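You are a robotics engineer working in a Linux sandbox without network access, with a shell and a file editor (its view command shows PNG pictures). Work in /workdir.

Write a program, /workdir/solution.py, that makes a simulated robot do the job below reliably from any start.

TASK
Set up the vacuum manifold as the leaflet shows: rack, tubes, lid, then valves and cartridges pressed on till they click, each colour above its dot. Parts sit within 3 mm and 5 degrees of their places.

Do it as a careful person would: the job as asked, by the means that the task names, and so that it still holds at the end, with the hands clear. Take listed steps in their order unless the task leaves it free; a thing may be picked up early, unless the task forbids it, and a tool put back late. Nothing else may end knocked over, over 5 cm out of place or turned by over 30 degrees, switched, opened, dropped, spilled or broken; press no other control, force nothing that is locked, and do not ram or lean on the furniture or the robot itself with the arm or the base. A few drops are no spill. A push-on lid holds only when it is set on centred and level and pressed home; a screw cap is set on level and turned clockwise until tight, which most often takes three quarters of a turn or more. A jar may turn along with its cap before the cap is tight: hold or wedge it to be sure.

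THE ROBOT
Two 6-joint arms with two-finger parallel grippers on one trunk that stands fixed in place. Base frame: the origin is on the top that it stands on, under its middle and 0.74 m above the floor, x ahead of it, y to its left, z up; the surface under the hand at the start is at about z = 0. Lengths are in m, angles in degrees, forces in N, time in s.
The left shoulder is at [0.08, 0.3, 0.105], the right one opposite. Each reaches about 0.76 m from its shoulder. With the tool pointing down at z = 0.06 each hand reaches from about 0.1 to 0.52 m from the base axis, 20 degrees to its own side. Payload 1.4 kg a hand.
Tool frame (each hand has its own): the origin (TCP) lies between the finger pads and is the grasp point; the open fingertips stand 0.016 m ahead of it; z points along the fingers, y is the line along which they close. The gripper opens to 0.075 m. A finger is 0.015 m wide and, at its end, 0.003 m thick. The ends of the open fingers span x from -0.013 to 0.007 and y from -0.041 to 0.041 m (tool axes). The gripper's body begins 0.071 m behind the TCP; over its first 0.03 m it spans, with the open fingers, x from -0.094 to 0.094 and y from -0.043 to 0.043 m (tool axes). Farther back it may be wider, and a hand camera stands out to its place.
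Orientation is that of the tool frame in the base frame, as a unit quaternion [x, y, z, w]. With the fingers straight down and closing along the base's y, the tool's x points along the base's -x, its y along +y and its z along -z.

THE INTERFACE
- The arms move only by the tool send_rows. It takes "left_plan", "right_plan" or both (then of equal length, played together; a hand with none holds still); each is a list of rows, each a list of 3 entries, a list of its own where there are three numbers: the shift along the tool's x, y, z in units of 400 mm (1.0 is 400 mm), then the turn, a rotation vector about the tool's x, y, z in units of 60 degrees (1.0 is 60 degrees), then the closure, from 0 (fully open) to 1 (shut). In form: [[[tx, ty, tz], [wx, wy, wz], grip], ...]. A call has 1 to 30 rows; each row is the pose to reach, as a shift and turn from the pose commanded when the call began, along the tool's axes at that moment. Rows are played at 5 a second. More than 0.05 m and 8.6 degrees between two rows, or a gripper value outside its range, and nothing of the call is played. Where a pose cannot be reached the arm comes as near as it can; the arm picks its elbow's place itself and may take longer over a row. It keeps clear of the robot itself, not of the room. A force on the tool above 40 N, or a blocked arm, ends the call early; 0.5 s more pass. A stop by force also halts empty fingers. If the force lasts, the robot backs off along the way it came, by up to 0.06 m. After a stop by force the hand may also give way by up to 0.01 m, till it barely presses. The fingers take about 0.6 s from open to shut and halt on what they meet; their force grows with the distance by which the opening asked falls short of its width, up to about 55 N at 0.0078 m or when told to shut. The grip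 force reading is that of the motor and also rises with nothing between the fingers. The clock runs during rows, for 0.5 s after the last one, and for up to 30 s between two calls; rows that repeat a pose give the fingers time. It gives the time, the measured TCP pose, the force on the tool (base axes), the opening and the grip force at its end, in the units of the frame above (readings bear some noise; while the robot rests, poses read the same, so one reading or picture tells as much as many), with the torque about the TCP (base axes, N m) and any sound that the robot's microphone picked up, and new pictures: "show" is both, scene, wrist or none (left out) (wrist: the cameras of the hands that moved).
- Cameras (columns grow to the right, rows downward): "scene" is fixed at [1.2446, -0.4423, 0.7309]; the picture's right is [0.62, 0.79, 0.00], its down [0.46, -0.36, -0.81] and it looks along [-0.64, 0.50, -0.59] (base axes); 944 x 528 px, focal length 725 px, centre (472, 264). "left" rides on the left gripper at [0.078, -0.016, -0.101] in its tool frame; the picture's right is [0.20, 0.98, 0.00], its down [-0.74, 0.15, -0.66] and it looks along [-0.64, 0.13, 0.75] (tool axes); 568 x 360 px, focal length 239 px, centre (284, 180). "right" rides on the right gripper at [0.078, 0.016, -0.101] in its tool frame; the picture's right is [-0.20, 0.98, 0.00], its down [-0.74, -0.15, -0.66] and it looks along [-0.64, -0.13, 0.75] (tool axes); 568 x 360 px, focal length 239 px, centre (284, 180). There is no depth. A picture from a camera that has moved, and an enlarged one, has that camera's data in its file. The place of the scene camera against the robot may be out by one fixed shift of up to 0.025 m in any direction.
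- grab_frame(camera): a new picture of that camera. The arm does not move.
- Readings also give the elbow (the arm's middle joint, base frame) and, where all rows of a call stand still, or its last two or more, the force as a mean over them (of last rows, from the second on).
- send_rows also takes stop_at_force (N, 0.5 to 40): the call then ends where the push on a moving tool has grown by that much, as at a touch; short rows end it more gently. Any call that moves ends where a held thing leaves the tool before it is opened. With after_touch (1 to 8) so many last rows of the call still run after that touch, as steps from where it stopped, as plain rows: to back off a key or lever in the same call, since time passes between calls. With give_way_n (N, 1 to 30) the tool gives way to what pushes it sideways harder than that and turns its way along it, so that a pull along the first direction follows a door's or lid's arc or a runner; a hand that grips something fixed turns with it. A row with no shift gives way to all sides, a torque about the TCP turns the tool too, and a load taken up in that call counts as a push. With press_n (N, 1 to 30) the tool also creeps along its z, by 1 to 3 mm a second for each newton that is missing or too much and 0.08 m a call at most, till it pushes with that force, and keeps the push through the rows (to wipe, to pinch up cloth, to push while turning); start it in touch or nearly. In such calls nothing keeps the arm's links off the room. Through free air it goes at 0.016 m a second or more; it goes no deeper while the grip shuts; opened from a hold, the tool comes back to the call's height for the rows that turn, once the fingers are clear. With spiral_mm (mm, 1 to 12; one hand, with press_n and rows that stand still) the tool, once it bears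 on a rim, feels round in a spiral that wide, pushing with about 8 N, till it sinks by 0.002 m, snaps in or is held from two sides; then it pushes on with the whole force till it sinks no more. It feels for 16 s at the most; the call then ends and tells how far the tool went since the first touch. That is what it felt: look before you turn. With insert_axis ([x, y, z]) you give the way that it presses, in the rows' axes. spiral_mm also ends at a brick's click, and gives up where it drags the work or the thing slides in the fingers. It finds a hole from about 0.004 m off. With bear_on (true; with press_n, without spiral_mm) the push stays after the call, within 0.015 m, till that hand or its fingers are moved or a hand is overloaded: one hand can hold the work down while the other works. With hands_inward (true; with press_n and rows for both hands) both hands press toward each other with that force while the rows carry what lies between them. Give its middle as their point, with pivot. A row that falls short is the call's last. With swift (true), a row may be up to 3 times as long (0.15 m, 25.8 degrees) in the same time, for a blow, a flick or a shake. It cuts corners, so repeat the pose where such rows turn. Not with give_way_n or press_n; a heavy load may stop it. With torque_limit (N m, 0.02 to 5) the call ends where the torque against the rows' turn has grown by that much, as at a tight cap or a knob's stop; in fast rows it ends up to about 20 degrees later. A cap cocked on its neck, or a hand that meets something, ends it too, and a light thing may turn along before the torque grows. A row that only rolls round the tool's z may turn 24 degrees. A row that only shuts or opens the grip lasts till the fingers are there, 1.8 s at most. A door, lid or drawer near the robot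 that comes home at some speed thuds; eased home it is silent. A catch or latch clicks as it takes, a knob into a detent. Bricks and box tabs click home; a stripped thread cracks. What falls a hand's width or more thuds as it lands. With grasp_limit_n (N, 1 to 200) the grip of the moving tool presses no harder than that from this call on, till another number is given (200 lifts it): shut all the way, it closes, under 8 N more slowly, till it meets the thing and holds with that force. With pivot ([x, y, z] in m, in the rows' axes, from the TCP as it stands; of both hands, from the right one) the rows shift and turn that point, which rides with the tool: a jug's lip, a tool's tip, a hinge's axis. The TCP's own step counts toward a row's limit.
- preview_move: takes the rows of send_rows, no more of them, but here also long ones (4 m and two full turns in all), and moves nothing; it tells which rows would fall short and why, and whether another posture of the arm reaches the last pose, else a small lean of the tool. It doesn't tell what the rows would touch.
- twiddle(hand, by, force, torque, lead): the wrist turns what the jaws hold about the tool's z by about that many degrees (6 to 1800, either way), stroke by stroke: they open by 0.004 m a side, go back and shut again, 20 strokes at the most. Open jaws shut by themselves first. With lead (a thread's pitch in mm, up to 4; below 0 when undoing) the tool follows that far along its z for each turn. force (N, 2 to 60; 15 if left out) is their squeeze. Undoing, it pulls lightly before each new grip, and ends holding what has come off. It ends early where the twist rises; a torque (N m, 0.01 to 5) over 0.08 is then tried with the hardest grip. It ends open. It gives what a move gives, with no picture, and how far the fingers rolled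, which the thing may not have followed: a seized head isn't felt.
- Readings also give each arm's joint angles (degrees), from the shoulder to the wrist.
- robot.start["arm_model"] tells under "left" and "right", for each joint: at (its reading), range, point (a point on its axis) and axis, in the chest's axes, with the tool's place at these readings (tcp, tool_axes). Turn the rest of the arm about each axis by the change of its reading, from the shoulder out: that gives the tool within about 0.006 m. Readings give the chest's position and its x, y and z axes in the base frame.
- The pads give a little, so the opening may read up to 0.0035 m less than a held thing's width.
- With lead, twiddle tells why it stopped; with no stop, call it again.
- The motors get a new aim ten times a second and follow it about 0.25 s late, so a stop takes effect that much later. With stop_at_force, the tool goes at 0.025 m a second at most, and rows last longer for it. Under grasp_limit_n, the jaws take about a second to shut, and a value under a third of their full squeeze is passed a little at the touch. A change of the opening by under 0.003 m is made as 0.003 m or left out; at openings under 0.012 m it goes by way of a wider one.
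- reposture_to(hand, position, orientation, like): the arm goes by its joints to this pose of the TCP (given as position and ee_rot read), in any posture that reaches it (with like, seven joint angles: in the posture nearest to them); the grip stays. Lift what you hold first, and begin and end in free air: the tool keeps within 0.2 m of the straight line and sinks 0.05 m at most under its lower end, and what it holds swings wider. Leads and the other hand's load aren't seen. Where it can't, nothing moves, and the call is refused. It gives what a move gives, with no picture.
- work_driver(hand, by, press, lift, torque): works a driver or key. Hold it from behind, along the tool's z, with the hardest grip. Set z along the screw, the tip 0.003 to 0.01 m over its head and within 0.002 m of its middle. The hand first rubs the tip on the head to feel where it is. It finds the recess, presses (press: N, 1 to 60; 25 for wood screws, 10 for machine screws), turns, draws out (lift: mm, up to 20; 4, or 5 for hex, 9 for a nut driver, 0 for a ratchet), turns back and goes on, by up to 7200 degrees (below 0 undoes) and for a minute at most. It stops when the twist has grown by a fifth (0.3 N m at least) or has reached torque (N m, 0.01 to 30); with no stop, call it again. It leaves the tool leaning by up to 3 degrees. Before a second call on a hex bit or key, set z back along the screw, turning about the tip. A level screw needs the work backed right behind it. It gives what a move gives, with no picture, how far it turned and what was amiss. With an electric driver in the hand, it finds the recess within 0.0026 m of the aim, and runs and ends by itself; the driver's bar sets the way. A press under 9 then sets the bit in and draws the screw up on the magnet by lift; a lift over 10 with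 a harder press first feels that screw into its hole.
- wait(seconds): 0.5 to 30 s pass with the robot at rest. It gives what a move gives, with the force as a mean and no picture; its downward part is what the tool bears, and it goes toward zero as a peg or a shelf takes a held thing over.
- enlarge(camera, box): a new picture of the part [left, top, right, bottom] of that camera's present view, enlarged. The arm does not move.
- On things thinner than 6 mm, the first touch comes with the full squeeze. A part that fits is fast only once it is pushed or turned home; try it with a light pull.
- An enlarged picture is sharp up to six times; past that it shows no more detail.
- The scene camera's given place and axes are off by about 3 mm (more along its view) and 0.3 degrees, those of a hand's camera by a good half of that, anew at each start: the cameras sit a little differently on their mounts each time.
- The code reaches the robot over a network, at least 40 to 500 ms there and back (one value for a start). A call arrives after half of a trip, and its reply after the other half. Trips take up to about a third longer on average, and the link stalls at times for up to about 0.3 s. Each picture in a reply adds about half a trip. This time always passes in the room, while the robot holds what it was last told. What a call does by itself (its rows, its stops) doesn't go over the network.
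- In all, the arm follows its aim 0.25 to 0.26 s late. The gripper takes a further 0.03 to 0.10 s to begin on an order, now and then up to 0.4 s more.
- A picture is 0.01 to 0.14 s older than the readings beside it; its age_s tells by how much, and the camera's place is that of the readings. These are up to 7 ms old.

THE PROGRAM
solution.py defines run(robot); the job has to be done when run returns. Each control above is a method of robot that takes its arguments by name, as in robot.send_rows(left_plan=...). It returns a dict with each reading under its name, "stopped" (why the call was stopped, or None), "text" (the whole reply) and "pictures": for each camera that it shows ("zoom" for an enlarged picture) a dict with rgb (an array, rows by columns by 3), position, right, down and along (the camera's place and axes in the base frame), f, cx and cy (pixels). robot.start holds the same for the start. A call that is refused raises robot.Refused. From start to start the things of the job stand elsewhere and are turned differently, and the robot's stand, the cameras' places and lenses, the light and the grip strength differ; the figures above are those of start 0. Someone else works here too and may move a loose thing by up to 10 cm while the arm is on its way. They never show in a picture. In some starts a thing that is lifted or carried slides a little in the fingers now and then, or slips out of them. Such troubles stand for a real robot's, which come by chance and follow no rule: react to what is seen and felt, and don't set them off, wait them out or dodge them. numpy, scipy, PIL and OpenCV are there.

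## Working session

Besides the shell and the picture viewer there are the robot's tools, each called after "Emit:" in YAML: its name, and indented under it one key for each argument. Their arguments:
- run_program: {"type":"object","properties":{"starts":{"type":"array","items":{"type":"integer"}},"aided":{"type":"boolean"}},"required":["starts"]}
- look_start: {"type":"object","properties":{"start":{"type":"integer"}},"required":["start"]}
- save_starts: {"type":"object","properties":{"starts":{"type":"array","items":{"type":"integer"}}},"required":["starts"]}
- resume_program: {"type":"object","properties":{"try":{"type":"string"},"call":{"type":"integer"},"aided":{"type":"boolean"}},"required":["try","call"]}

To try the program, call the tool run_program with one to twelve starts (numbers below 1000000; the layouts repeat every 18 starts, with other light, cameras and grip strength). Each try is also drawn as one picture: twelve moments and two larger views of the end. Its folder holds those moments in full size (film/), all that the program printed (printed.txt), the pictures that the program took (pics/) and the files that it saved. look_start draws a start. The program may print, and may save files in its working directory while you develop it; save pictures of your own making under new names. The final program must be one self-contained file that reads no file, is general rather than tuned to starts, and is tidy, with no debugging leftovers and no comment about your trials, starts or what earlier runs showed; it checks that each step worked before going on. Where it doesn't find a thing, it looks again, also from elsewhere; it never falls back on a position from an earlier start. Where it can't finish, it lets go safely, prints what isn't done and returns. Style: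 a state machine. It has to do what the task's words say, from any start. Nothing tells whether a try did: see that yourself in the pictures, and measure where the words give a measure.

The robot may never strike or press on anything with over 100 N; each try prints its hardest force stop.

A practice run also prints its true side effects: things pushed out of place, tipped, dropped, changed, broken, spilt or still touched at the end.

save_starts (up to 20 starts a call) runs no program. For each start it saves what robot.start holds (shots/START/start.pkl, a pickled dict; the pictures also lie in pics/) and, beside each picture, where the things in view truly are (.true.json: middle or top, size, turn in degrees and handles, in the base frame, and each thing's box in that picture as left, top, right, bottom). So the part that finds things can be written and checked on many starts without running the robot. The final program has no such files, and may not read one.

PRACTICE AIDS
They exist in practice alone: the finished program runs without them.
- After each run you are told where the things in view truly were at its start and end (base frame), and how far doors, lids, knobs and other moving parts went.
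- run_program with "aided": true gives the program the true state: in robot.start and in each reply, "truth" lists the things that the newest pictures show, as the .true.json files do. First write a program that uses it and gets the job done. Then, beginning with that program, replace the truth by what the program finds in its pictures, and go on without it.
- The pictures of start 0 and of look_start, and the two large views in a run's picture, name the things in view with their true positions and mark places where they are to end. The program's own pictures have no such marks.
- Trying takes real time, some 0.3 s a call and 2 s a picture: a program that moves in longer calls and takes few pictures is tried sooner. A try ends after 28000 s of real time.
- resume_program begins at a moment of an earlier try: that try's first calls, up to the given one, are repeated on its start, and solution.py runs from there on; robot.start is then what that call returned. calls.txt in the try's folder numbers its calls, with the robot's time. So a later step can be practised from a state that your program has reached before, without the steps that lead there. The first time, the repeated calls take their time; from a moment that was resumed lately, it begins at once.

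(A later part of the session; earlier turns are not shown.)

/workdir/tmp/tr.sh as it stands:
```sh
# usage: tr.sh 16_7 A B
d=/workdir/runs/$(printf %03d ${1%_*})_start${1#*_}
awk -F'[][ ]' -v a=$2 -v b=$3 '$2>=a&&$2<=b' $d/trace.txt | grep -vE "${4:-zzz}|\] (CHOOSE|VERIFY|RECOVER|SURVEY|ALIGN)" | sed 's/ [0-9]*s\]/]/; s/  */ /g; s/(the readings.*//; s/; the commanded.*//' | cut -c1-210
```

Emit:
run_program:
  starts: [54,55,56,57,58,59,60,61,62,63]
  aided: true

```text
start 54: the program ran to its end; ended at 1630 s after 685 calls; force stops 0; side effects: none; picture: runs/020_start54/film.png
truly, at the start (base frame, m): manifold tank middle [0.572, 0.038, 0.062], turned 178.0 degrees; collection rack middle [0.55, 0.172, 0.057], turned 0.0 degrees; manifold lid middle [0.55, 0.295, 0.035], turned 0.0 degrees; red collection tube middle [0.315, 0.079, 0.058], turned 0.0 degrees; yellow collection tube middle [0.211, 0.079, 0.058], turned 0.0 degrees; green collection tube middle [0.367, 0.079, 0.058], turned 0.0 degrees; blue collection tube middle [0.263, 0.079, 0.058], turned 0.0 degrees; red flow valve middle [0.254, -0.07, 0.023], turned 129.0 degrees; red extraction cartridge middle [0.121, 0.032, 0.009], turned -137.0 degrees; yellow flow valve middle [0.419, -0.091, 0.015], turned -178.0 degrees; yellow extraction cartridge middle [0.263, 0.017, 0.045], turned 0.0 degrees; green flow valve middle [0.27, -0.014, 0.016], turned -1.0 degrees; green extraction cartridge middle [0.315, 0.017, 0.045], turned 0.0 degrees; blue flow valve middle [0.492, -0.055, 0.015], turned 156.0 degrees; blue extraction cartridge middle [0.259, 0.165, 0.009], turned -76.0 degrees; lid board middle [0.55, 0.24, 0.004], turned 0.0 degrees
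truly, at the end (base frame, m): manifold tank middle [0.572, 0.038, 0.062], turned 178.0 degrees; collection rack middle [0.594, 0.039, 0.061], turned -2.0 degrees; manifold lid middle [0.596, 0.037, 0.125], turned 178.0 degrees; red collection tube middle [0.659, 0.037, 0.067], turned 21.0 degrees; yellow collection tube middle [0.615, 0.038, 0.067], turned 0.0 degrees; green collection tube middle [0.571, 0.04, 0.067], turned 34.0 degrees; blue collection tube middle [0.527, 0.041, 0.067], turned 41.0 degrees; red flow valve middle [0.662, 0.034, 0.158], turned 99.0 degrees; red extraction cartridge middle [0.662, 0.034, 0.201], turned 139.0 degrees; yellow flow valve middle [0.618, 0.036, 0.157], turned 161.0 degrees; yellow extraction cartridge middle [0.618, 0.036, 0.201], turned -170.0 degrees; green flow valve middle [0.574, 0.037, 0.157], turned -152.0 degrees; green extraction cartridge middle [0.574, 0.037, 0.201], turned -155.0 degrees; blue flow valve middle [0.53, 0.039, 0.157], turned 156.0 degrees; blue extraction cartridge middle [0.53, 0.039, 0.201], turned 35.0 degrees; spectrophotometer wavelength dial middle [0.226, 0.745, 0.215], turned to -0.0 degrees (shut 0.0, open 150.0)
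truly, parts that move: spectrophotometer wavelength dial turns from 0 (shut) to 150 (open) degrees: -0 at the start, -0 to -0 on the way, -0 at the end; cuvette drawer slides from 0 (shut) to 368 (open) mm: 0 at the start, 0 to 0 on the way, 0 at the end; lamp drawer slides from 0 (shut) to 368 (open) mm: 0 at the start, 0 to 0 on the way, 0 at the end
Setback: the left arm stopped (staged): the held thing left the tool
Setback: the left arm stopped (staged): the held thing left the tool
Setback: the left arm stopped (staged): the held thing left the tool
Setback: the right arm stopped (staged): the held thing left the tool
Setback: the fingers don't get to the yellow cartridge
The manifold is set up.

start 55: the program ran to its end; ended at 960 s after 373 calls; force stops 0; side effects: none; picture: runs/020_start55/film.png
truly, at the start (base frame, m): manifold tank middle [0.59, 0.001, 0.062], turned -6.0 degrees; collection rack middle [0.515, 0.132, 0.057], turned 178.0 degrees; manifold lid middle [0.548, 0.361, 0.031], turned -1.0 degrees; red collection tube middle [0.316, 0.082, 0.058], turned 0.0 degrees; yellow collection tube middle [0.212, 0.082, 0.058], turned 0.0 degrees; green collection tube middle [0.368, 0.082, 0.058], turned 0.0 degrees; blue collection tube middle [0.264, 0.082, 0.058], turned 0.0 degrees; red flow valve middle [0.264, -0.042, 0.027], turned 0.0 degrees; red extraction cartridge middle [0.347, -0.117, 0.009], turned -55.0 degrees; yellow flow valve middle [0.396, -0.119, 0.008], turned 136.0 degrees; yellow extraction cartridge middle [0.264, 0.02, 0.045], turned 0.0 degrees; green flow valve middle [0.243, -0.098, 0.015], turned -78.0 degrees; green extraction cartridge middle [0.316, 0.02, 0.045], turned 0.0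 degrees; blue flow valve middle [0.151, 0.143, 0.015], turned -114.0 degrees; blue extraction cartridge middle [0.257, 0.223, 0.009], turned -68.0 degrees; lid board middle [0.55, 0.24, 0.004], turned 0.0 degrees
truly, at the end (base frame, m): manifold tank middle [0.59, 0.001, 0.062], turned -6.0 degrees; collection rack middle [0.568, 0.002, 0.061], turned 174.0 degrees; manifold lid middle [0.548, 0.361, 0.031], turned -1.0 degrees; red collection tube middle [0.502, 0.009, 0.067], turned 18.0 degrees; yellow collection tube middle [0.546, 0.004, 0.067], turned 47.0 degrees; green collection tube middle [0.589, 0.0, 0.067], turned -92.0 degrees; blue collection tube middle [0.633, -0.005, 0.067], turned -30.0 degrees; red flow valve middle [0.207, -0.043, 0.027], turned -1.0 degrees; red extraction cartridge middle [0.347, -0.117, 0.009], turned -55.0 degrees; yellow flow valve middle [0.396, -0.119, 0.008], turned 136.0 degrees; yellow extraction cartridge middle [0.208, 0.019, 0.045], turned -2.0 degrees; green flow valve middle [0.243, -0.098, 0.015], turned -78.0 degrees; green extraction cartridge middle [0.261, 0.016, 0.045], turned -2.0 degrees; blue flow valve middle [0.151, 0.143, 0.015], turned -114.0 degrees; blue extraction cartridge middle [0.257, 0.223, 0.009], turned -68.0 degrees; spectrophotometer wavelength dial middle [0.226, 0.745, 0.215], turned to -0.0 degrees (shut 0.0, open 150.0)
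truly, parts that move: spectrophotometer wavelength dial turns from 0 (shut) to 150 (open) degrees: -0 at the start, -0 to -0 on the way, -0 at the end
Setback: the left arm stopped (staged): the held thing left the tool
Setback: the green tube doesn't sit in its place
Setback: the left arm stopped (staged): the held thing left the tool
The green tube can't be found.
Not in place: green tube, lid, blue valve, green valve, yellow valve, red valve, blue cartridge, green cartridge, yellow cartridge, red cartridge

start 56: the program ran to its end; ended at 1586 s after 723 calls; force stops 0; side effects: wj cart blue on the floor; picture: runs/020_start56/film.png
truly, at the start (base frame, m): manifold tank middle [0.662, -0.051, 0.062], turned 3.0 degrees; collection rack middle [0.6, 0.143, 0.057], turned 109.0 degrees; manifold lid middle [0.525, 0.338, 0.031], turned 172.0 degrees; red collection tube middle [0.316, 0.082, 0.058], turned 0.0 degrees; yellow collection tube middle [0.212, 0.082, 0.058], turned 0.0 degrees; green collection tube middle [0.368, 0.082, 0.058], turned 0.0 degrees; blue collection tube middle [0.264, 0.082, 0.058], turned 0.0 degrees; red flow valve middle [0.28, -0.01, 0.016], turned 4.0 degrees; red extraction cartridge middle [0.123, 0.056, 0.009], turned 36.0 degrees; yellow flow valve middle [0.346, -0.101, 0.008], turned 4.0 degrees; yellow extraction cartridge middle [0.264, 0.02, 0.045], turned 0.0 degrees; green flow valve middle [0.237, -0.089, 0.015], turned 2.0 degrees; green extraction cartridge middle [0.316, 0.02, 0.045], turned 0.0 degrees; blue flow valve middle [0.334, 0.262, 0.015], turned 144.0 degrees; blue extraction cartridge middle [0.152, 0.102, 0.009], turned 6.0 degrees; lid board middle [0.554, 0.222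, 0.004], turned -3.0 degrees
truly, at the end (base frame, m): manifold tank middle [0.662, -0.051, 0.062], turned 3.0 degrees; collection rack middle [0.639, -0.052, 0.061], turned -176.0 degrees; manifold lid middle [0.638, -0.051, 0.125], turned 3.0 degrees; red collection tube middle [0.573, -0.055, 0.067], turned -39.0 degrees; yellow collection tube middle [0.618, -0.053, 0.067], turned -59.0 degrees; red flow valve middle [0.572, -0.055, 0.158], turned -142.0 degrees; red extraction cartridge middle [0.572, -0.055, 0.201], turned 52.0 degrees; yellow flow valve middle [0.616, -0.053, 0.158], turned 77.0 degrees; yellow extraction cartridge middle [0.616, -0.053, 0.201], turned -18.0 degrees; green flow valve middle [0.66, -0.05, 0.158], turned 62.0 degrees; green extraction cartridge middle [0.66, -0.05, 0.201], turned -156.0 degrees; blue flow valve middle [0.704, -0.048, 0.158], turned -153.0 degrees; spectrophotometer wavelength dial middle [0.226, 0.745, 0.215], turned to -0.0 degrees (shut 0.0, open 150.0)
truly, parts that move: spectrophotometer wavelength dial turns from 0 (shut) to 150 (open) degrees: -0 at the start, -0 to -0 on the way, -0 at the end; cuvette drawer slides from 0 (shut) to 368 (open) mm: 0 at the start, 0 to 0 on the way, 0 at the end
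Setback: the left arm stopped (staged): the held thing left the tool
Setback: the left arm stopped (staged): the held thing left the tool
Setback: the left arm stopped (staged): the held thing left the tool
Setback: the left arm stopped (staged): the held thing left the tool
Setback: the left arm stopped (staged): the held thing left the tool
The blue cartridge can't be found.
Not in place: blue cartridge

start 57: the program ran to its end; ended at 1708 s after 660 calls; force stops 0; side effects: none; picture: runs/020_start57/film.png
truly, at the start (base frame, m): manifold tank middle [0.637, 0.049, 0.062], turned -2.0 degrees; collection rack middle [0.55, 0.172, 0.057], turned 0.0 degrees; manifold lid middle [0.44, 0.329, 0.031], turned 153.0 degrees; red collection tube middle [0.316, 0.082, 0.058], turned 0.0 degrees; yellow collection tube middle [0.212, 0.082, 0.058], turned 0.0 degrees; green collection tube middle [0.368, 0.082, 0.058], turned 0.0 degrees; blue collection tube middle [0.264, 0.082, 0.058], turned 0.0 degrees; red flow valve middle [0.295, -0.088, 0.015], turned 177.0 degrees; red extraction cartridge middle [0.131, 0.139, 0.009], turned -21.0 degrees; yellow flow valve middle [0.346, -0.01, 0.016], turned 174.0 degrees; yellow extraction cartridge middle [0.264, 0.02, 0.045], turned 0.0 degrees; green flow valve middle [0.212, -0.042, 0.027], turned 0.0 degrees; green extraction cartridge middle [0.316, 0.02, 0.045], turned 0.0 degrees; blue flow valve middle [0.153, 0.081, 0.008], turned -89.0 degrees; blue extraction cartridge middle [0.231, -0.124, 0.009], turned -2.0 degrees; lid board middle [0.55, 0.24, 0.004], turned 0.0 degrees
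truly, at the end (base frame, m): manifold tank middle [0.637, 0.049, 0.062], turned -2.0 degrees; collection rack middle [0.615, 0.05, 0.061], turned -2.0 degrees; manifold lid middle [0.615, 0.049, 0.125], turned -2.0 degrees; red collection tube middle [0.549, 0.052, 0.067], turned 31.0 degrees; yellow collection tube middle [0.594, 0.051, 0.067], turned 61.0 degrees; green collection tube middle [0.638, 0.049, 0.067], turned 29.0 degrees; blue collection tube middle [0.682, 0.047, 0.067], turned 41.0 degrees; red flow valve middle [0.549, 0.052, 0.157], turned 166.0 degrees; red extraction cartridge middle [0.549, 0.052, 0.201], turned 58.0 degrees; yellow flow valve middle [0.593, 0.05, 0.158], turned 127.0 degrees; yellow extraction cartridge middle [0.593, 0.05, 0.201], turned -19.0 degrees; green flow valve middle [0.637, 0.048, 0.157], turned 39.0 degrees; green extraction cartridge middle [0.637, 0.048, 0.201], turned 77.0 degrees; blue flow valve middle [0.681, 0.047, 0.158], turned 62.0 degrees; blue extraction cartridge middle [0.681, 0.047, 0.201], turned 43.0 degrees; spectrophotometer wavelength dial middle [0.226, 0.745, 0.215], turned to -0.0 degrees (shut 0.0, open 150.0)
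truly, parts that move: spectrophotometer wavelength dial turns from 0 (shut) to 150 (open) degrees: -0 at the start, -0 to -0 on the way, -0 at the end; cuvette drawer slides from 0 (shut) to 368 (open) mm: 0 at the start, 0 to 0 on the way, 0 at the end
Setback: the left arm stopped (staged): the held thing left the tool
Setback: the left arm stopped (staged): the held thing left the tool
Setback: the left arm stopped (staged): the held thing left the tool
Setback: the right arm stopped (staged): the held thing left the tool
The manifold is set up.

start 58: the program ran to its end; ended at 807 s after 315 calls; force stops 0; side effects: none; picture: runs/020_start58/film.png
truly, at the start (base frame, m): manifold tank middle [0.605, 0.026, 0.062], turned 11.0 degrees; collection rack middle [0.55, 0.172, 0.057], turned 0.0 degrees; manifold lid middle [0.22, 0.289, 0.027], turned -67.0 degrees; red collection tube middle [0.316, 0.082, 0.058], turned 0.0 degrees; yellow collection tube middle [0.212, 0.082, 0.058], turned 0.0 degrees; green collection tube middle [0.368, 0.082, 0.058], turned 0.0 degrees; blue collection tube middle [0.264, 0.082, 0.058], turned 0.0 degrees; red flow valve middle [0.27, -0.067, 0.023], turned 104.0 degrees; red extraction cartridge middle [0.455, 0.085, 0.009], turned -13.0 degrees; yellow flow valve middle [0.351, -0.009, 0.023], turned -126.0 degrees; yellow extraction cartridge middle [0.235, -0.011, 0.021], turned 91.0 degrees; green flow valve middle [0.306, -0.085, 0.015], turned -51.0 degrees; green extraction cartridge middle [0.249, 0.051, 0.017], turned 86.0 degrees; blue flow valve middle [0.159, 0.043, 0.015], turned 37.0 degrees; blue extraction cartridge middle [0.375, -0.128, 0.009], turned -33.0 degrees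; lid board middle [0.55, 0.24, 0.004], turned 0.0 degrees
truly, at the end (base frame, m): manifold tank middle [0.605, 0.026, 0.062], turned 11.0 degrees; collection rack middle [0.582, 0.021, 0.061], turned 12.0 degrees; manifold lid middle [0.22, 0.289, 0.027], turned -67.0 degrees; red collection tube middle [0.316, 0.082, 0.058], turned 0.0 degrees; yellow collection tube middle [0.212, 0.082, 0.058], turned 0.0 degrees; green collection tube middle [0.426, 0.049, 0.05], turned -3.0 degrees; blue collection tube middle [0.647, 0.035, 0.067], turned -20.0 degrees; red flow valve middle [0.27, -0.067, 0.023], turned 104.0 degrees; red extraction cartridge middle [0.455, 0.085, 0.009], turned -13.0 degrees; yellow flow valve middle [0.351, -0.009, 0.023], turned -126.0 degrees; yellow extraction cartridge middle [0.235, -0.011, 0.021], turned 91.0 degrees; green flow valve middle [0.306, -0.085, 0.015], turned -51.0 degrees; green extraction cartridge middle [0.249, 0.051, 0.017], turned 85.0 degrees; blue flow valve middle [0.159, 0.043, 0.015], turned 37.0 degrees; blue extraction cartridge middle [0.375, -0.128, 0.009], turned -33.0 degrees; spectrophotometer wavelength dial middle [0.226, 0.745, 0.215], turned to -0.0 degrees (shut 0.0, open 150.0)
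truly, parts that move: spectrophotometer wavelength dial turns from 0 (shut) to 150 (open) degrees: -0 at the start, -0 to -0 on the way, -0 at the end
Setback: the left arm stopped (staged): the held thing left the tool
The green tube can't be put in place.
Not in place: green tube, yellow tube, red tube, lid, blue valve, green valve, yellow valve, red valve, blue cartridge, green cartridge, yellow cartridge, red cartridge

start 59: the program ran to its end; ended at 554 s after 152 calls; force stops 0; side effects: none; picture: runs/020_start59/film.png
truly, at the start (base frame, m): manifold tank middle [0.62, -0.028, 0.062], turned 35.0 degrees; collection rack middle [0.55, 0.172, 0.057], turned 0.0 degrees; manifold lid middle [0.535, 0.338, 0.035], turned 16.0 degrees; red collection tube middle [0.305, 0.093, 0.058], turned 0.0 degrees; yellow collection tube middle [0.201, 0.093, 0.058], turned 0.0 degrees; green collection tube middle [0.357, 0.093, 0.058], turned 0.0 degrees; blue collection tube middle [0.253, 0.093, 0.058], turned 0.0 degrees; red flow valve middle [0.264, -0.111, 0.008], turned -21.0 degrees; red extraction cartridge middle [0.141, -0.037, 0.009], turned -140.0 degrees; yellow flow valve middle [0.421, -0.054, 0.015], turned 67.0 degrees; yellow extraction cartridge middle [0.253, 0.031, 0.045], turned 0.0 degrees; green flow valve middle [0.207, -0.113, 0.015], turned 161.0 degrees; green extraction cartridge middle [0.305, 0.031, 0.045], turned 0.0 degrees; blue extraction cartridge middle [0.405, 0.176, 0.009], turned 150.0 degrees; lid board middle [0.55, 0.24, 0.004], turned 0.0 degrees; cartridge board middle [0.279, 0.031, 0.023], turned 0.0 degrees
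truly, at the end (base frame, m): manifold tank middle [0.62, -0.028, 0.062], turned 35.0 degrees; collection rack middle [0.615, 0.125, 0.028], turned 50.0 degrees; manifold lid middle [0.535, 0.338, 0.035], turned 16.0 degrees; red collection tube middle [0.305, 0.093, 0.058], turned 0.0 degrees; yellow collection tube middle [0.201, 0.093, 0.058], turned 0.0 degrees; green collection tube middle [0.357, 0.093, 0.058], turned 0.0 degrees; blue collection tube middle [0.253, 0.093, 0.058], turned 0.0 degrees; red flow valve middle [0.264, -0.111, 0.008], turned -21.0 degrees; red extraction cartridge middle [0.141, -0.037, 0.009], turned -140.0 degrees; yellow flow valve middle [0.421, -0.054, 0.015], turned 67.0 degrees; yellow extraction cartridge middle [0.253, 0.031, 0.045], turned 0.0 degrees; green flow valve middle [0.207, -0.113, 0.015], turned 161.0 degrees; green extraction cartridge middle [0.305, 0.031, 0.045], turned 0.0 degrees; blue extraction cartridge middle [0.405, 0.176, 0.009], turned 150.0 degrees; spectrophotometer wavelength dial middle [0.226, 0.745, 0.215], turned to -0.0 degrees (shut 0.0, open 150.0)
truly, parts that move: spectrophotometer wavelength dial turns from 0 (shut) to 150 (open) degrees: -0 at the start, -0 to -0 on the way, -0 at the end
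Setback: the left arm stopped (staged): the held thing left the tool
The rack can't be put in place.
Not in place: rack, blue tube, green tube, yellow tube, red tube, lid, blue valve, green valve, yellow valve, red valve, blue cartridge, green cartridge, yellow cartridge, red cartridge

start 60: the program ran to its end; ended at 1585 s after 673 calls; force stops 0; side effects: none; picture: runs/020_start60/film.png
truly, at the start (base frame, m): manifold tank middle [0.629, 0.009, 0.062], turned 3.0 degrees; collection rack middle [0.556, 0.145, 0.057], turned -13.0 degrees; manifold lid middle [0.514, 0.315, 0.031], turned 168.0 degrees; red collection tube middle [0.317, 0.08, 0.058], turned 0.0 degrees; yellow collection tube middle [0.213, 0.079, 0.058], turned 0.0 degrees; green collection tube middle [0.369, 0.08, 0.058], turned 0.0 degrees; blue collection tube middle [0.265, 0.079, 0.058], turned 0.0 degrees; red flow valve middle [0.209, -0.072, 0.023], turned -139.0 degrees; red extraction cartridge middle [0.314, 0.25, 0.009], turned 57.0 degrees; yellow flow valve middle [0.363, -0.088, 0.015], turned -17.0 degrees; yellow extraction cartridge middle [0.265, 0.017, 0.045], turned 0.0 degrees; green flow valve middle [0.28, -0.108, 0.015], turned 68.0 degrees; green extraction cartridge middle [0.317, 0.018, 0.045], turned 0.0 degrees; blue flow valve middle [0.428, -0.12, 0.015], turned -180.0 degrees; blue extraction cartridge middle [0.126, 0.122, 0.009], turned -66.0 degrees; lid board middle [0.553, 0.229, 0.004], turned -3.0 degrees
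truly, at the end (base frame, m): manifold tank middle [0.629, 0.009, 0.062], turned 3.0 degrees; collection rack middle [0.606, 0.008, 0.061], turned 3.0 degrees; manifold lid middle [0.606, 0.008, 0.125], turned 3.0 degrees; red collection tube middle [0.54, 0.005, 0.067], turned -53.0 degrees; yellow collection tube middle [0.584, 0.006, 0.067], turned -59.0 degrees; green collection tube middle [0.628, 0.008, 0.067], turned -52.0 degrees; blue collection tube middle [0.672, 0.012, 0.067], turned 51.0 degrees; red flow valve middle [0.54, 0.004, 0.157], turned -99.0 degrees; red extraction cartridge middle [0.54, 0.004, 0.201], turned -11.0 degrees; yellow flow valve middle [0.584, 0.006, 0.157], turned -17.0 degrees; yellow extraction cartridge middle [0.584, 0.006, 0.201], turned 71.0 degrees; green flow valve middle [0.628, 0.009, 0.158], turned 79.0 degrees; green extraction cartridge middle [0.628, 0.008, 0.201], turned 139.0 degrees; blue flow valve middle [0.672, 0.012, 0.158], turned 41.0 degrees; blue extraction cartridge middle [0.672, 0.011, 0.201], turned 49.0 degrees; spectrophotometer wavelength dial middle [0.226, 0.745, 0.215], turned to -0.0 degrees (shut 0.0, open 150.0)
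truly, parts that move: spectrophotometer wavelength dial turns from 0 (shut) to 150 (open) degrees: -0 at the start, -0 to -0 on the way, -0 at the end
Setback: the left arm stopped (staged): the held thing left the tool
Setback: the left arm stopped (staged): the held thing left the tool
Setback: the left arm stopped (staged): the held thing left the tool
Setback: the right arm stopped (staged): the held thing left the tool
The manifold is set up.

start 61: the program ran to its end; ended at 1124 s after 373 calls; force stops 0; side effects: none; picture: runs/020_start61/film.png
truly, at the start (base frame, m): manifold tank middle [0.47, 0.0, 0.062], turned 0.0 degrees; collection rack middle [0.459, 0.147, 0.057], turned 29.0 degrees; manifold lid middle [0.47, 0.322, 0.035], turned 164.0 degrees; red collection tube middle [0.216, 0.082, 0.058], turned 0.0 degrees; yellow collection tube middle [0.112, 0.082, 0.058], turned 0.0 degrees; green collection tube middle [0.268, 0.082, 0.058], turned 0.0 degrees; blue collection tube middle [0.164, 0.082, 0.058], turned 0.0 degrees; red flow valve middle [0.19, -0.096, 0.015], turned 67.0 degrees; red extraction cartridge middle [0.285, 0.173, 0.009], turned -101.0 degrees; yellow flow valve middle [0.261, -0.105, 0.015], turned 137.0 degrees; yellow extraction cartridge middle [0.126, 0.044, 0.017], turned -91.0 degrees; green flow valve middle [0.167, -0.008, 0.023], turned -168.0 degrees; green extraction cartridge middle [0.216, 0.02, 0.045], turned 0.0 degrees; blue flow valve middle [0.32, 0.106, 0.015], turned -96.0 degrees; blue extraction cartridge middle [0.021, 0.115, 0.009], turned 65.0 degrees; lid board middle [0.45, 0.24, 0.004], turned 0.0 degrees
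truly, at the end (base frame, m): manifold tank middle [0.47, 0.0, 0.062], turned 0.0 degrees; collection rack middle [0.445, -0.002, 0.061], turned 0.0 degrees; manifold lid middle [0.47, 0.322, 0.035], turned 164.0 degrees; red collection tube middle [0.38, -0.002, 0.067], turned 30.0 degrees; yellow collection tube middle [0.424, -0.001, 0.067], turned -71.0 degrees; green collection tube middle [0.345, -0.188, 0.008], turned 166.0 degrees; blue collection tube middle [0.511, -0.001, 0.067], turned 11.0 degrees; red flow valve middle [0.19, -0.096, 0.015], turned 67.0 degrees; red extraction cartridge middle [0.285, 0.173, 0.009], turned -101.0 degrees; yellow flow valve middle [0.261, -0.105, 0.015], turned 137.0 degrees; yellow extraction cartridge middle [0.126, 0.044, 0.017], turned -91.0 degrees; green flow valve middle [0.167, -0.008, 0.023], turned -168.0 degrees; green extraction cartridge middle [0.216, 0.02, 0.045], turned 0.0 degrees; blue flow valve middle [0.32, 0.106, 0.015], turned -96.0 degrees; blue extraction cartridge middle [0.021, 0.115, 0.009], turned 65.0 degrees
truly, parts that move: spectrophotometer wavelength dial turns from 0 (shut) to 150 (open) degrees: -0 at the start, -0 to -0 on the way, -0 at the end; cuvette drawer slides from 0 (shut) to 368 (open) mm: 0 at the start, 0 to 0 on the way, 0 at the end
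Setback: the left arm stopped (staged): the held thing left the tool
Setback: the right arm stopped (staged): the held thing left the tool
Setback: the fingers don't get to the green tube
Setback: the fingers don't get to the green tube
Setback: the fingers don't get to the green tube
Setback: the fingers don't get to the green tube
Setback: the fingers don't get to the green tube
The green tube can't be put in place.
Not in place: green tube, lid, blue valve, green valve, yellow valve, red valve, blue cartridge, green cartridge, yellow cartridge, red cartridge

start 62: the program ran to its end; ended at 347 s after 116 calls; force stops 0; side effects: none; picture: runs/020_start62/film.png
truly, at the start (base frame, m): manifold tank middle [0.613, -0.028, 0.062], turned 110.0 degrees; collection rack middle [0.55, 0.172, 0.057], turned 0.0 degrees; manifold lid middle [0.531, 0.315, 0.035], turned 167.0 degrees; red collection tube middle [0.316, 0.082, 0.058], turned 0.0 degrees; yellow collection tube middle [0.212, 0.082, 0.058], turned 0.0 degrees; green collection tube middle [0.368, 0.082, 0.058], turned 0.0 degrees; blue collection tube middle [0.264, 0.082, 0.058], turned 0.0 degrees; red flow valve middle [0.264, -0.042, 0.027], turned 0.0 degrees; red extraction cartridge middle [0.197, 0.154, 0.009], turned -154.0 degrees; yellow flow valve middle [0.385, -0.097, 0.015], turned 118.0 degrees; yellow extraction cartridge middle [0.264, 0.02, 0.045], turned 0.0 degrees; green flow valve middle [0.308, -0.066, 0.023], turned 43.0 degrees; green extraction cartridge middle [0.316, 0.02, 0.045], turned 0.0 degrees; blue flow valve middle [0.395, 0.226, 0.015], turned 25.0 degrees; blue extraction cartridge middle [0.346, 0.271, 0.009], turned -139.0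 degrees; lid board middle [0.55, 0.24, 0.004], turned 0.0 degrees
truly, at the end (base frame, m): manifold tank middle [0.613, -0.028, 0.062], turned 111.0 degrees; collection rack middle [0.64, 0.175, 0.03], turned -37.0 degrees; manifold lid middle [0.531, 0.315, 0.035], turned 167.0 degrees; red collection tube middle [0.316, 0.082, 0.058], turned 0.0 degrees; yellow collection tube middle [0.212, 0.082, 0.058], turned 0.0 degrees; green collection tube middle [0.368, 0.082, 0.058], turned 0.0 degrees; blue collection tube middle [0.264, 0.082, 0.058], turned 0.0 degrees; red flow valve middle [0.264, -0.042, 0.027], turned 0.0 degrees; red extraction cartridge middle [0.197, 0.154, 0.009], turned -154.0 degrees; yellow flow valve middle [0.385, -0.097, 0.015], turned 118.0 degrees; yellow extraction cartridge middle [0.264, 0.02, 0.045], turned 0.0 degrees; green flow valve middle [0.308, -0.066, 0.023], turned 43.0 degrees; green extraction cartridge middle [0.316, 0.02, 0.045], turned 0.0 degrees; blue flow valve middle [0.395, 0.226, 0.015], turned 25.0 degrees; blue extraction cartridge middle [0.346, 0.271, 0.009], turned -139.0 degrees
truly, parts that move: spectrophotometer wavelength dial turns from 0 (shut) to 150 (open) degrees: -0 at the start, -0 to -0 on the way, -0 at the end
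Setback: the left arm stopped (staged): the held thing left the tool
The rack can't be found.
Not in place: rack, red tube, yellow tube, green tube, blue tube, lid, red valve, yellow valve, green valve, blue valve, red cartridge, yellow cartridge, green cartridge, blue cartridge

start 63: the program ran to its end; ended at 556 s after 153 calls; force stops 0; side effects: none; picture: runs/020_start63/film.png
truly, at the start (base frame, m): manifold tank middle [0.628, 0.017, 0.062], turned 2.0 degrees; collection rack middle [0.55, 0.172, 0.057], turned 0.0 degrees; manifold lid middle [0.427, 0.331, 0.031], turned 159.0 degrees; red collection tube middle [0.316, 0.082, 0.058], turned 0.0 degrees; yellow collection tube middle [0.212, 0.082, 0.058], turned 0.0 degrees; green collection tube middle [0.368, 0.082, 0.058], turned 0.0 degrees; blue collection tube middle [0.264, 0.082, 0.058], turned 0.0 degrees; red flow valve middle [0.272, -0.1, 0.008], turned 89.0 degrees; red extraction cartridge middle [0.291, 0.205, 0.009], turned 178.0 degrees; yellow flow valve middle [0.41, -0.066, 0.015], turned 137.0 degrees; yellow extraction cartridge middle [0.264, 0.02, 0.045], turned 0.0 degrees; green flow valve middle [0.291, -0.085, 0.009], turned 41.0 degrees; green extraction cartridge middle [0.298, -0.012, 0.022], turned -63.0 degrees; blue flow valve middle [0.412, 0.149, 0.015], turned 90.0 degrees; blue extraction cartridge middle [0.213, 0.201, 0.009], turned -132.0 degrees; lid board middle [0.55, 0.24, 0.004], turned 0.0 degrees
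truly, at the end (base frame, m): manifold tank middle [0.628, 0.017, 0.062], turned 2.0 degrees; collection rack middle [0.628, 0.137, 0.028], turned 10.0 degrees; manifold lid middle [0.427, 0.331, 0.031], turned 159.0 degrees; red collection tube middle [0.316, 0.082, 0.058], turned 0.0 degrees; yellow collection tube middle [0.212, 0.082, 0.058], turned 0.0 degrees; green collection tube middle [0.368, 0.082, 0.058], turned 0.0 degrees; blue collection tube middle [0.264, 0.082, 0.058], turned 0.0 degrees; red flow valve middle [0.272, -0.1, 0.008], turned 89.0 degrees; red extraction cartridge middle [0.291, 0.205, 0.009], turned 178.0 degrees; yellow flow valve middle [0.41, -0.066, 0.015], turned 137.0 degrees; yellow extraction cartridge middle [0.264, 0.02, 0.045], turned 0.0 degrees; green flow valve middle [0.291, -0.085, 0.009], turned 41.0 degrees; green extraction cartridge middle [0.298, -0.012, 0.022], turned -63.0 degrees; blue flow valve middle [0.412, 0.149, 0.015], turned 90.0 degrees; blue extraction cartridge middle [0.213, 0.201, 0.009], turned -132.0 degrees; spectrophotometer wavelength dial middle [0.226, 0.745, 0.215], turned to -0.0 degrees (shut 0.0, open 150.0)
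truly, parts that move: spectrophotometer wavelength dial turns from 0 (shut) to 150 (open) degrees: -0 at the start, -0 to -0 on the way, -0 at the end
Setback: the left arm stopped (staged): the held thing left the tool
The rack can't be put in place.
Not in place: rack, blue tube, green tube, yellow tube, red tube, lid, blue valve, green valve, yellow valve, red valve, blue cartridge, green cartridge, yellow cartridge, red cartridge
```

```bash
cd /workdir/tmp; grep -H "STAGED" ../runs/020*/trace.txt | sed 's/.*start//; s/.trace.txt//'; sh tr.sh 20_55 80 400 "settle|press|RELEASE|INSERT|SET_ON|PRESS"
```

```text
54:[55 138s] STAGED DROP rack row 9 of 25
54:[71 182s] STAGED DROP rack row 11 of 22
54:[252 568s] STAGED DROP lid row 5 of 19
54:[518 1196s] STAGED DROP yellow cartridge row 9 of 17
55:[126 285s] STAGED DROP green tube row 12 of 18
55:[206 480s] STAGED DROP yellow tube row 13 of 19
56:[74 243s] STAGED DROP rack row 12 of 19
56:[303 699s] STAGED DROP blue valve row 5 of 22
56:[370 845s] STAGED DROP green valve row 15 of 20
56:[517 1161s] STAGED DROP blue cartridge row 14 of 22
56:[600 1336s] STAGED DROP yellow cartridge row 11 of 21
57:[56 160s] STAGED DROP rack row 15 of 25
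57:[74 212s] STAGED DROP rack row 11 of 22
57:[262 666s] STAGED DROP lid row 20 of 28
57:[496 1259s] STAGED DROP green cartridge row 7 of 18
58:[123 281s] STAGED DROP green tube row 7 of 18
59:[56 148s] STAGED DROP rack row 8 of 16
60:[57 145s] STAGED DROP rack row 6 of 16
60:[76 193s] STAGED DROP rack row 7 of 28
60:[282 656s] STAGED DROP lid row 8 of 28
60:[576 1362s] STAGED DROP green cartridge row 13 of 18
61:[121 300s] STAGED DROP green tube row 6 of 16
61:[166 424s] STAGED DROP green tube row 3 of 7
62:[54 162s] STAGED DROP rack row 9 of 17
63:[54 140s] STAGED DROP rack row 16 of 28
[83] look 2.7s right hand [ 0.3 -1. -2.1] 
[83] GRASP blue tube@stand [263.6 83.6 58.4] l0.6 y54.4 right slant 67 at [-10.9 0. 95.5] open 34 cost 1.4 q [ 63. -3. 138. -20. 2. 2.] 
[87] CARRY w 15.0 
[94] look 0.4s right hand [-0.1 -0. -0.7] inhand [ 0.7 -0. -0.8 0. -1.2 0. ];
[102] look 0.4s right hand [-0.5 1.5 -1. ] inhand [ 0.1 0. -0.1 -0. -0.2 0. ];
[112] look 1.2s right hand [-0.3 -0.3 -1.1] 
[112] REACH green tube 
[117] look 1.0s left hand [-0.3 0.1 -1.6] 
[117] GRASP green tube@stand [367.3 83.2 58.1] l0.1 y-140.2 left slant 60 at [-10.5 0. 96.8] open 34 cost 0.9 q [-38. -16. 142. -5. -7. -5.] 
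[122] CARRY w 15.0 
[126] STAGED DROP green tube row 12 of 18
[126] !! Setback: the left arm stopped (staged): the held thing left the tool
[126] SEARCH 
[134] look 5.3s left hand [-0.1 0. 0.1] green tube@bench [ 508.5 -169.7 7.8] l90.0 y91.8;
[134] REACH green tube 
[138] look 2.2s right hand [ 1.5 -0.9 0.3] 
[138] GRASP green tube@bench [ 508.1 -167.7 7.8] l90.1 y90.4 right slant 90 at [-13. -0. 82.] open 27 cost 4.6 q [ 28. 38. 81. 46. 7. -63.] 
[144] CARRY w 15.0 
[150] look 1.4s right hand [ 0. -0. -0.] inhand [ 0. -0. -0. 0. 0. 0.];
[157] look 1.5s right hand [-0.4 1.2 -1. ] inhand [ 0. -0. -0. 0. 0. 0.];
[166] look 1.0s right hand [ 0. -0. 0.] LOST green tube;
[170] look 0.7s right hand [-0. 0.2 -0.1] 
[170] !! Setback: the green tube doesn't sit in its place
[170] SEARCH 
[180] look 2.2s right hand [ 0.1 -0.1 0.1] 
[180] SEARCH 
[189] look 2.2s right hand [ 0.1 -0. 0. ] 
[189] SEARCH 
[197] look 2.0s right hand [1.2 0.3 0.8] 
[197] REACH yellow tube 
[201] look 2.3s left hand [-0.2 -0.3 -0.8] 
[201] GRASP yellow tube@stand [211.1 83.4 58.1] l0.3 y-149.6 left slant 54 at [-5.2 0. 94.3] open 34 cost 0.7 q [-59. -43. 151. 19. -7. -6.] 
[204] CARRY w 15.0 
[206] STAGED DROP yellow tube row 13 of 19
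[206] !! Setback: the left arm stopped (staged): the held thing left the tool
[206] SEARCH 
[215] look 5.0s left hand [-0.2 -0.4 0.3] yellow tube@bench [413.5 50.6 15.9] l90.0 y-176.8;
[215] REACH yellow tube 
[215] INSPECT 
[220] look 2.3s left hand [-0. -0.1 -0. ] yellow tube@bench [339.1 46.6 15.8] l90.0 y2.9;
[220] REACH yellow tube 
[220] INSPECT 
[225] look 2.0s left hand [0.7 0.5 0.8] 
[225] REACH red tube 
[229] look 1.9s left hand [ 0.2 0.5 -0.5] 
[229] GRASP red tube@stand [315. 83.5 58.2] l0.2 y-157.1 left slant 48 at [-5.1 0. 94.9] open 34 cost 0.9 q [-41. -19. 136. 15. -0. -1.] 
[232] CARRY w 15.0 
[238] look 1.4s left hand [-0.5 -2.8 0.2] inhand [-1. 0. -1.3 -0. 0.2 -0. ];
[243] look 1.0s left hand [-0.4 -0.7 -0.6] inhand [-0.1 0. 0.2 -0. 0.1 0. ];
[253] look 2.6s left hand [ 0.1 -0.4 0.6] 
[253] SEARCH 
[265] look 2.0s left hand [ 0. -0. -0.] 
[265] SEARCH 
[274] look 2.2s left hand [0.7 1.1 0.7] 
[274] REACH yellow tube 
[278] look 2.4s left hand [-0.1 0.9 -0.3] 
[278] PUSH_OUT yellow tube@bench [339. 46.1 15.8] l89.9 y3.1 left stroke [-237. -0.3 0. ] cost 17.9 
[284] INSPECT 
[290] look 2.9s left hand [-0.1 -0. -0. ] stand@bench [233.8 18.7 23. ] l0.0 y-1.9; LOST yellow tube; yellow cartridge@stand [207.5 19.7 44.3] l0.4 y160.3; green cartridge@stand [259.4 17.8 44.2] l0.6 y86.8; re
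[290] SEARCH 
[299] look 5.2s left hand [0.4 0.4 0. ] yellow tube@bench [279.2 49.8 15.8] l90.0 y-2.3;
[299] REACH yellow tube 
[302] look 2.1s left hand [0.3 0. 0.2] 
[302] PUSH_OUT yellow tube@bench [279.2 49.8 15.8] l90.0 y-2.3 left stroke [56. -1.8 0. ] cost 8.7 
[306] INSPECT 
[310] look 2.4s left hand [-0.8 -0.8 0.1] yellow tube@bench [290.3 49.9 15.8] l90.0 y-2.4;
[310] SEARCH 
[321] look 2.2s left hand [ 0. -0. -0.] 
[321] SEARCH 
[328] look 2.4s left hand [ 0.9 -0.1 0.5] 
[328] REACH yellow tube 
[331] look 2.6s left hand [ 0.2 0. -0. ] 
[331] PUSH_OUT yellow tube@bench [291.7 51.5 15.8] l89.9 y-2.6 left stroke [36. -1.2 0. ] cost 7.7 
[335] INSPECT 
[340] look 2.8s left hand [0. 0. 0.] yellow tube@bench [309.1 47.7 16.3] l90.1 y-2.4;
[340] REACH yellow tube 
[347] look 1.9s left hand [ 0.8 0.3 -0.1] 
[347] GRASP yellow tube@bench [309.3 47.9 16.3] l90.2 y-2.3 left slant 82 at [-11.2 0. 92.6] open 27 cost 2.3 q [-32. 38. 80. 65. 14. -29.] 
[351] CARRY w 14.7 
[357] look 0.7s left hand [-0.2 -0.2 0.2] inhand [-1.5 -0. -0.3 0. 0.4 0. ];
[362] look 0.8s left hand [-0.6 -0.4 -0.3] inhand [-0.2 0. 0.4 -0. -0.3 0. ];
[370] look 2.5s left hand [-0.6 -0.8 -0.8] 
[370] SEARCH 
[370] !! The green tube can't be found.
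[370] LEAVE 
[373] !! Not in place: green tube, lid, blue valve, green valve, yellow valve, red valve, blue cartridge, green cartridge, yellow cartridge, red cartridge
[373] END ['rack', 'red tube', 'yellow tube', 'green tube', 'blue tube'] real 1464 cpu 180
```

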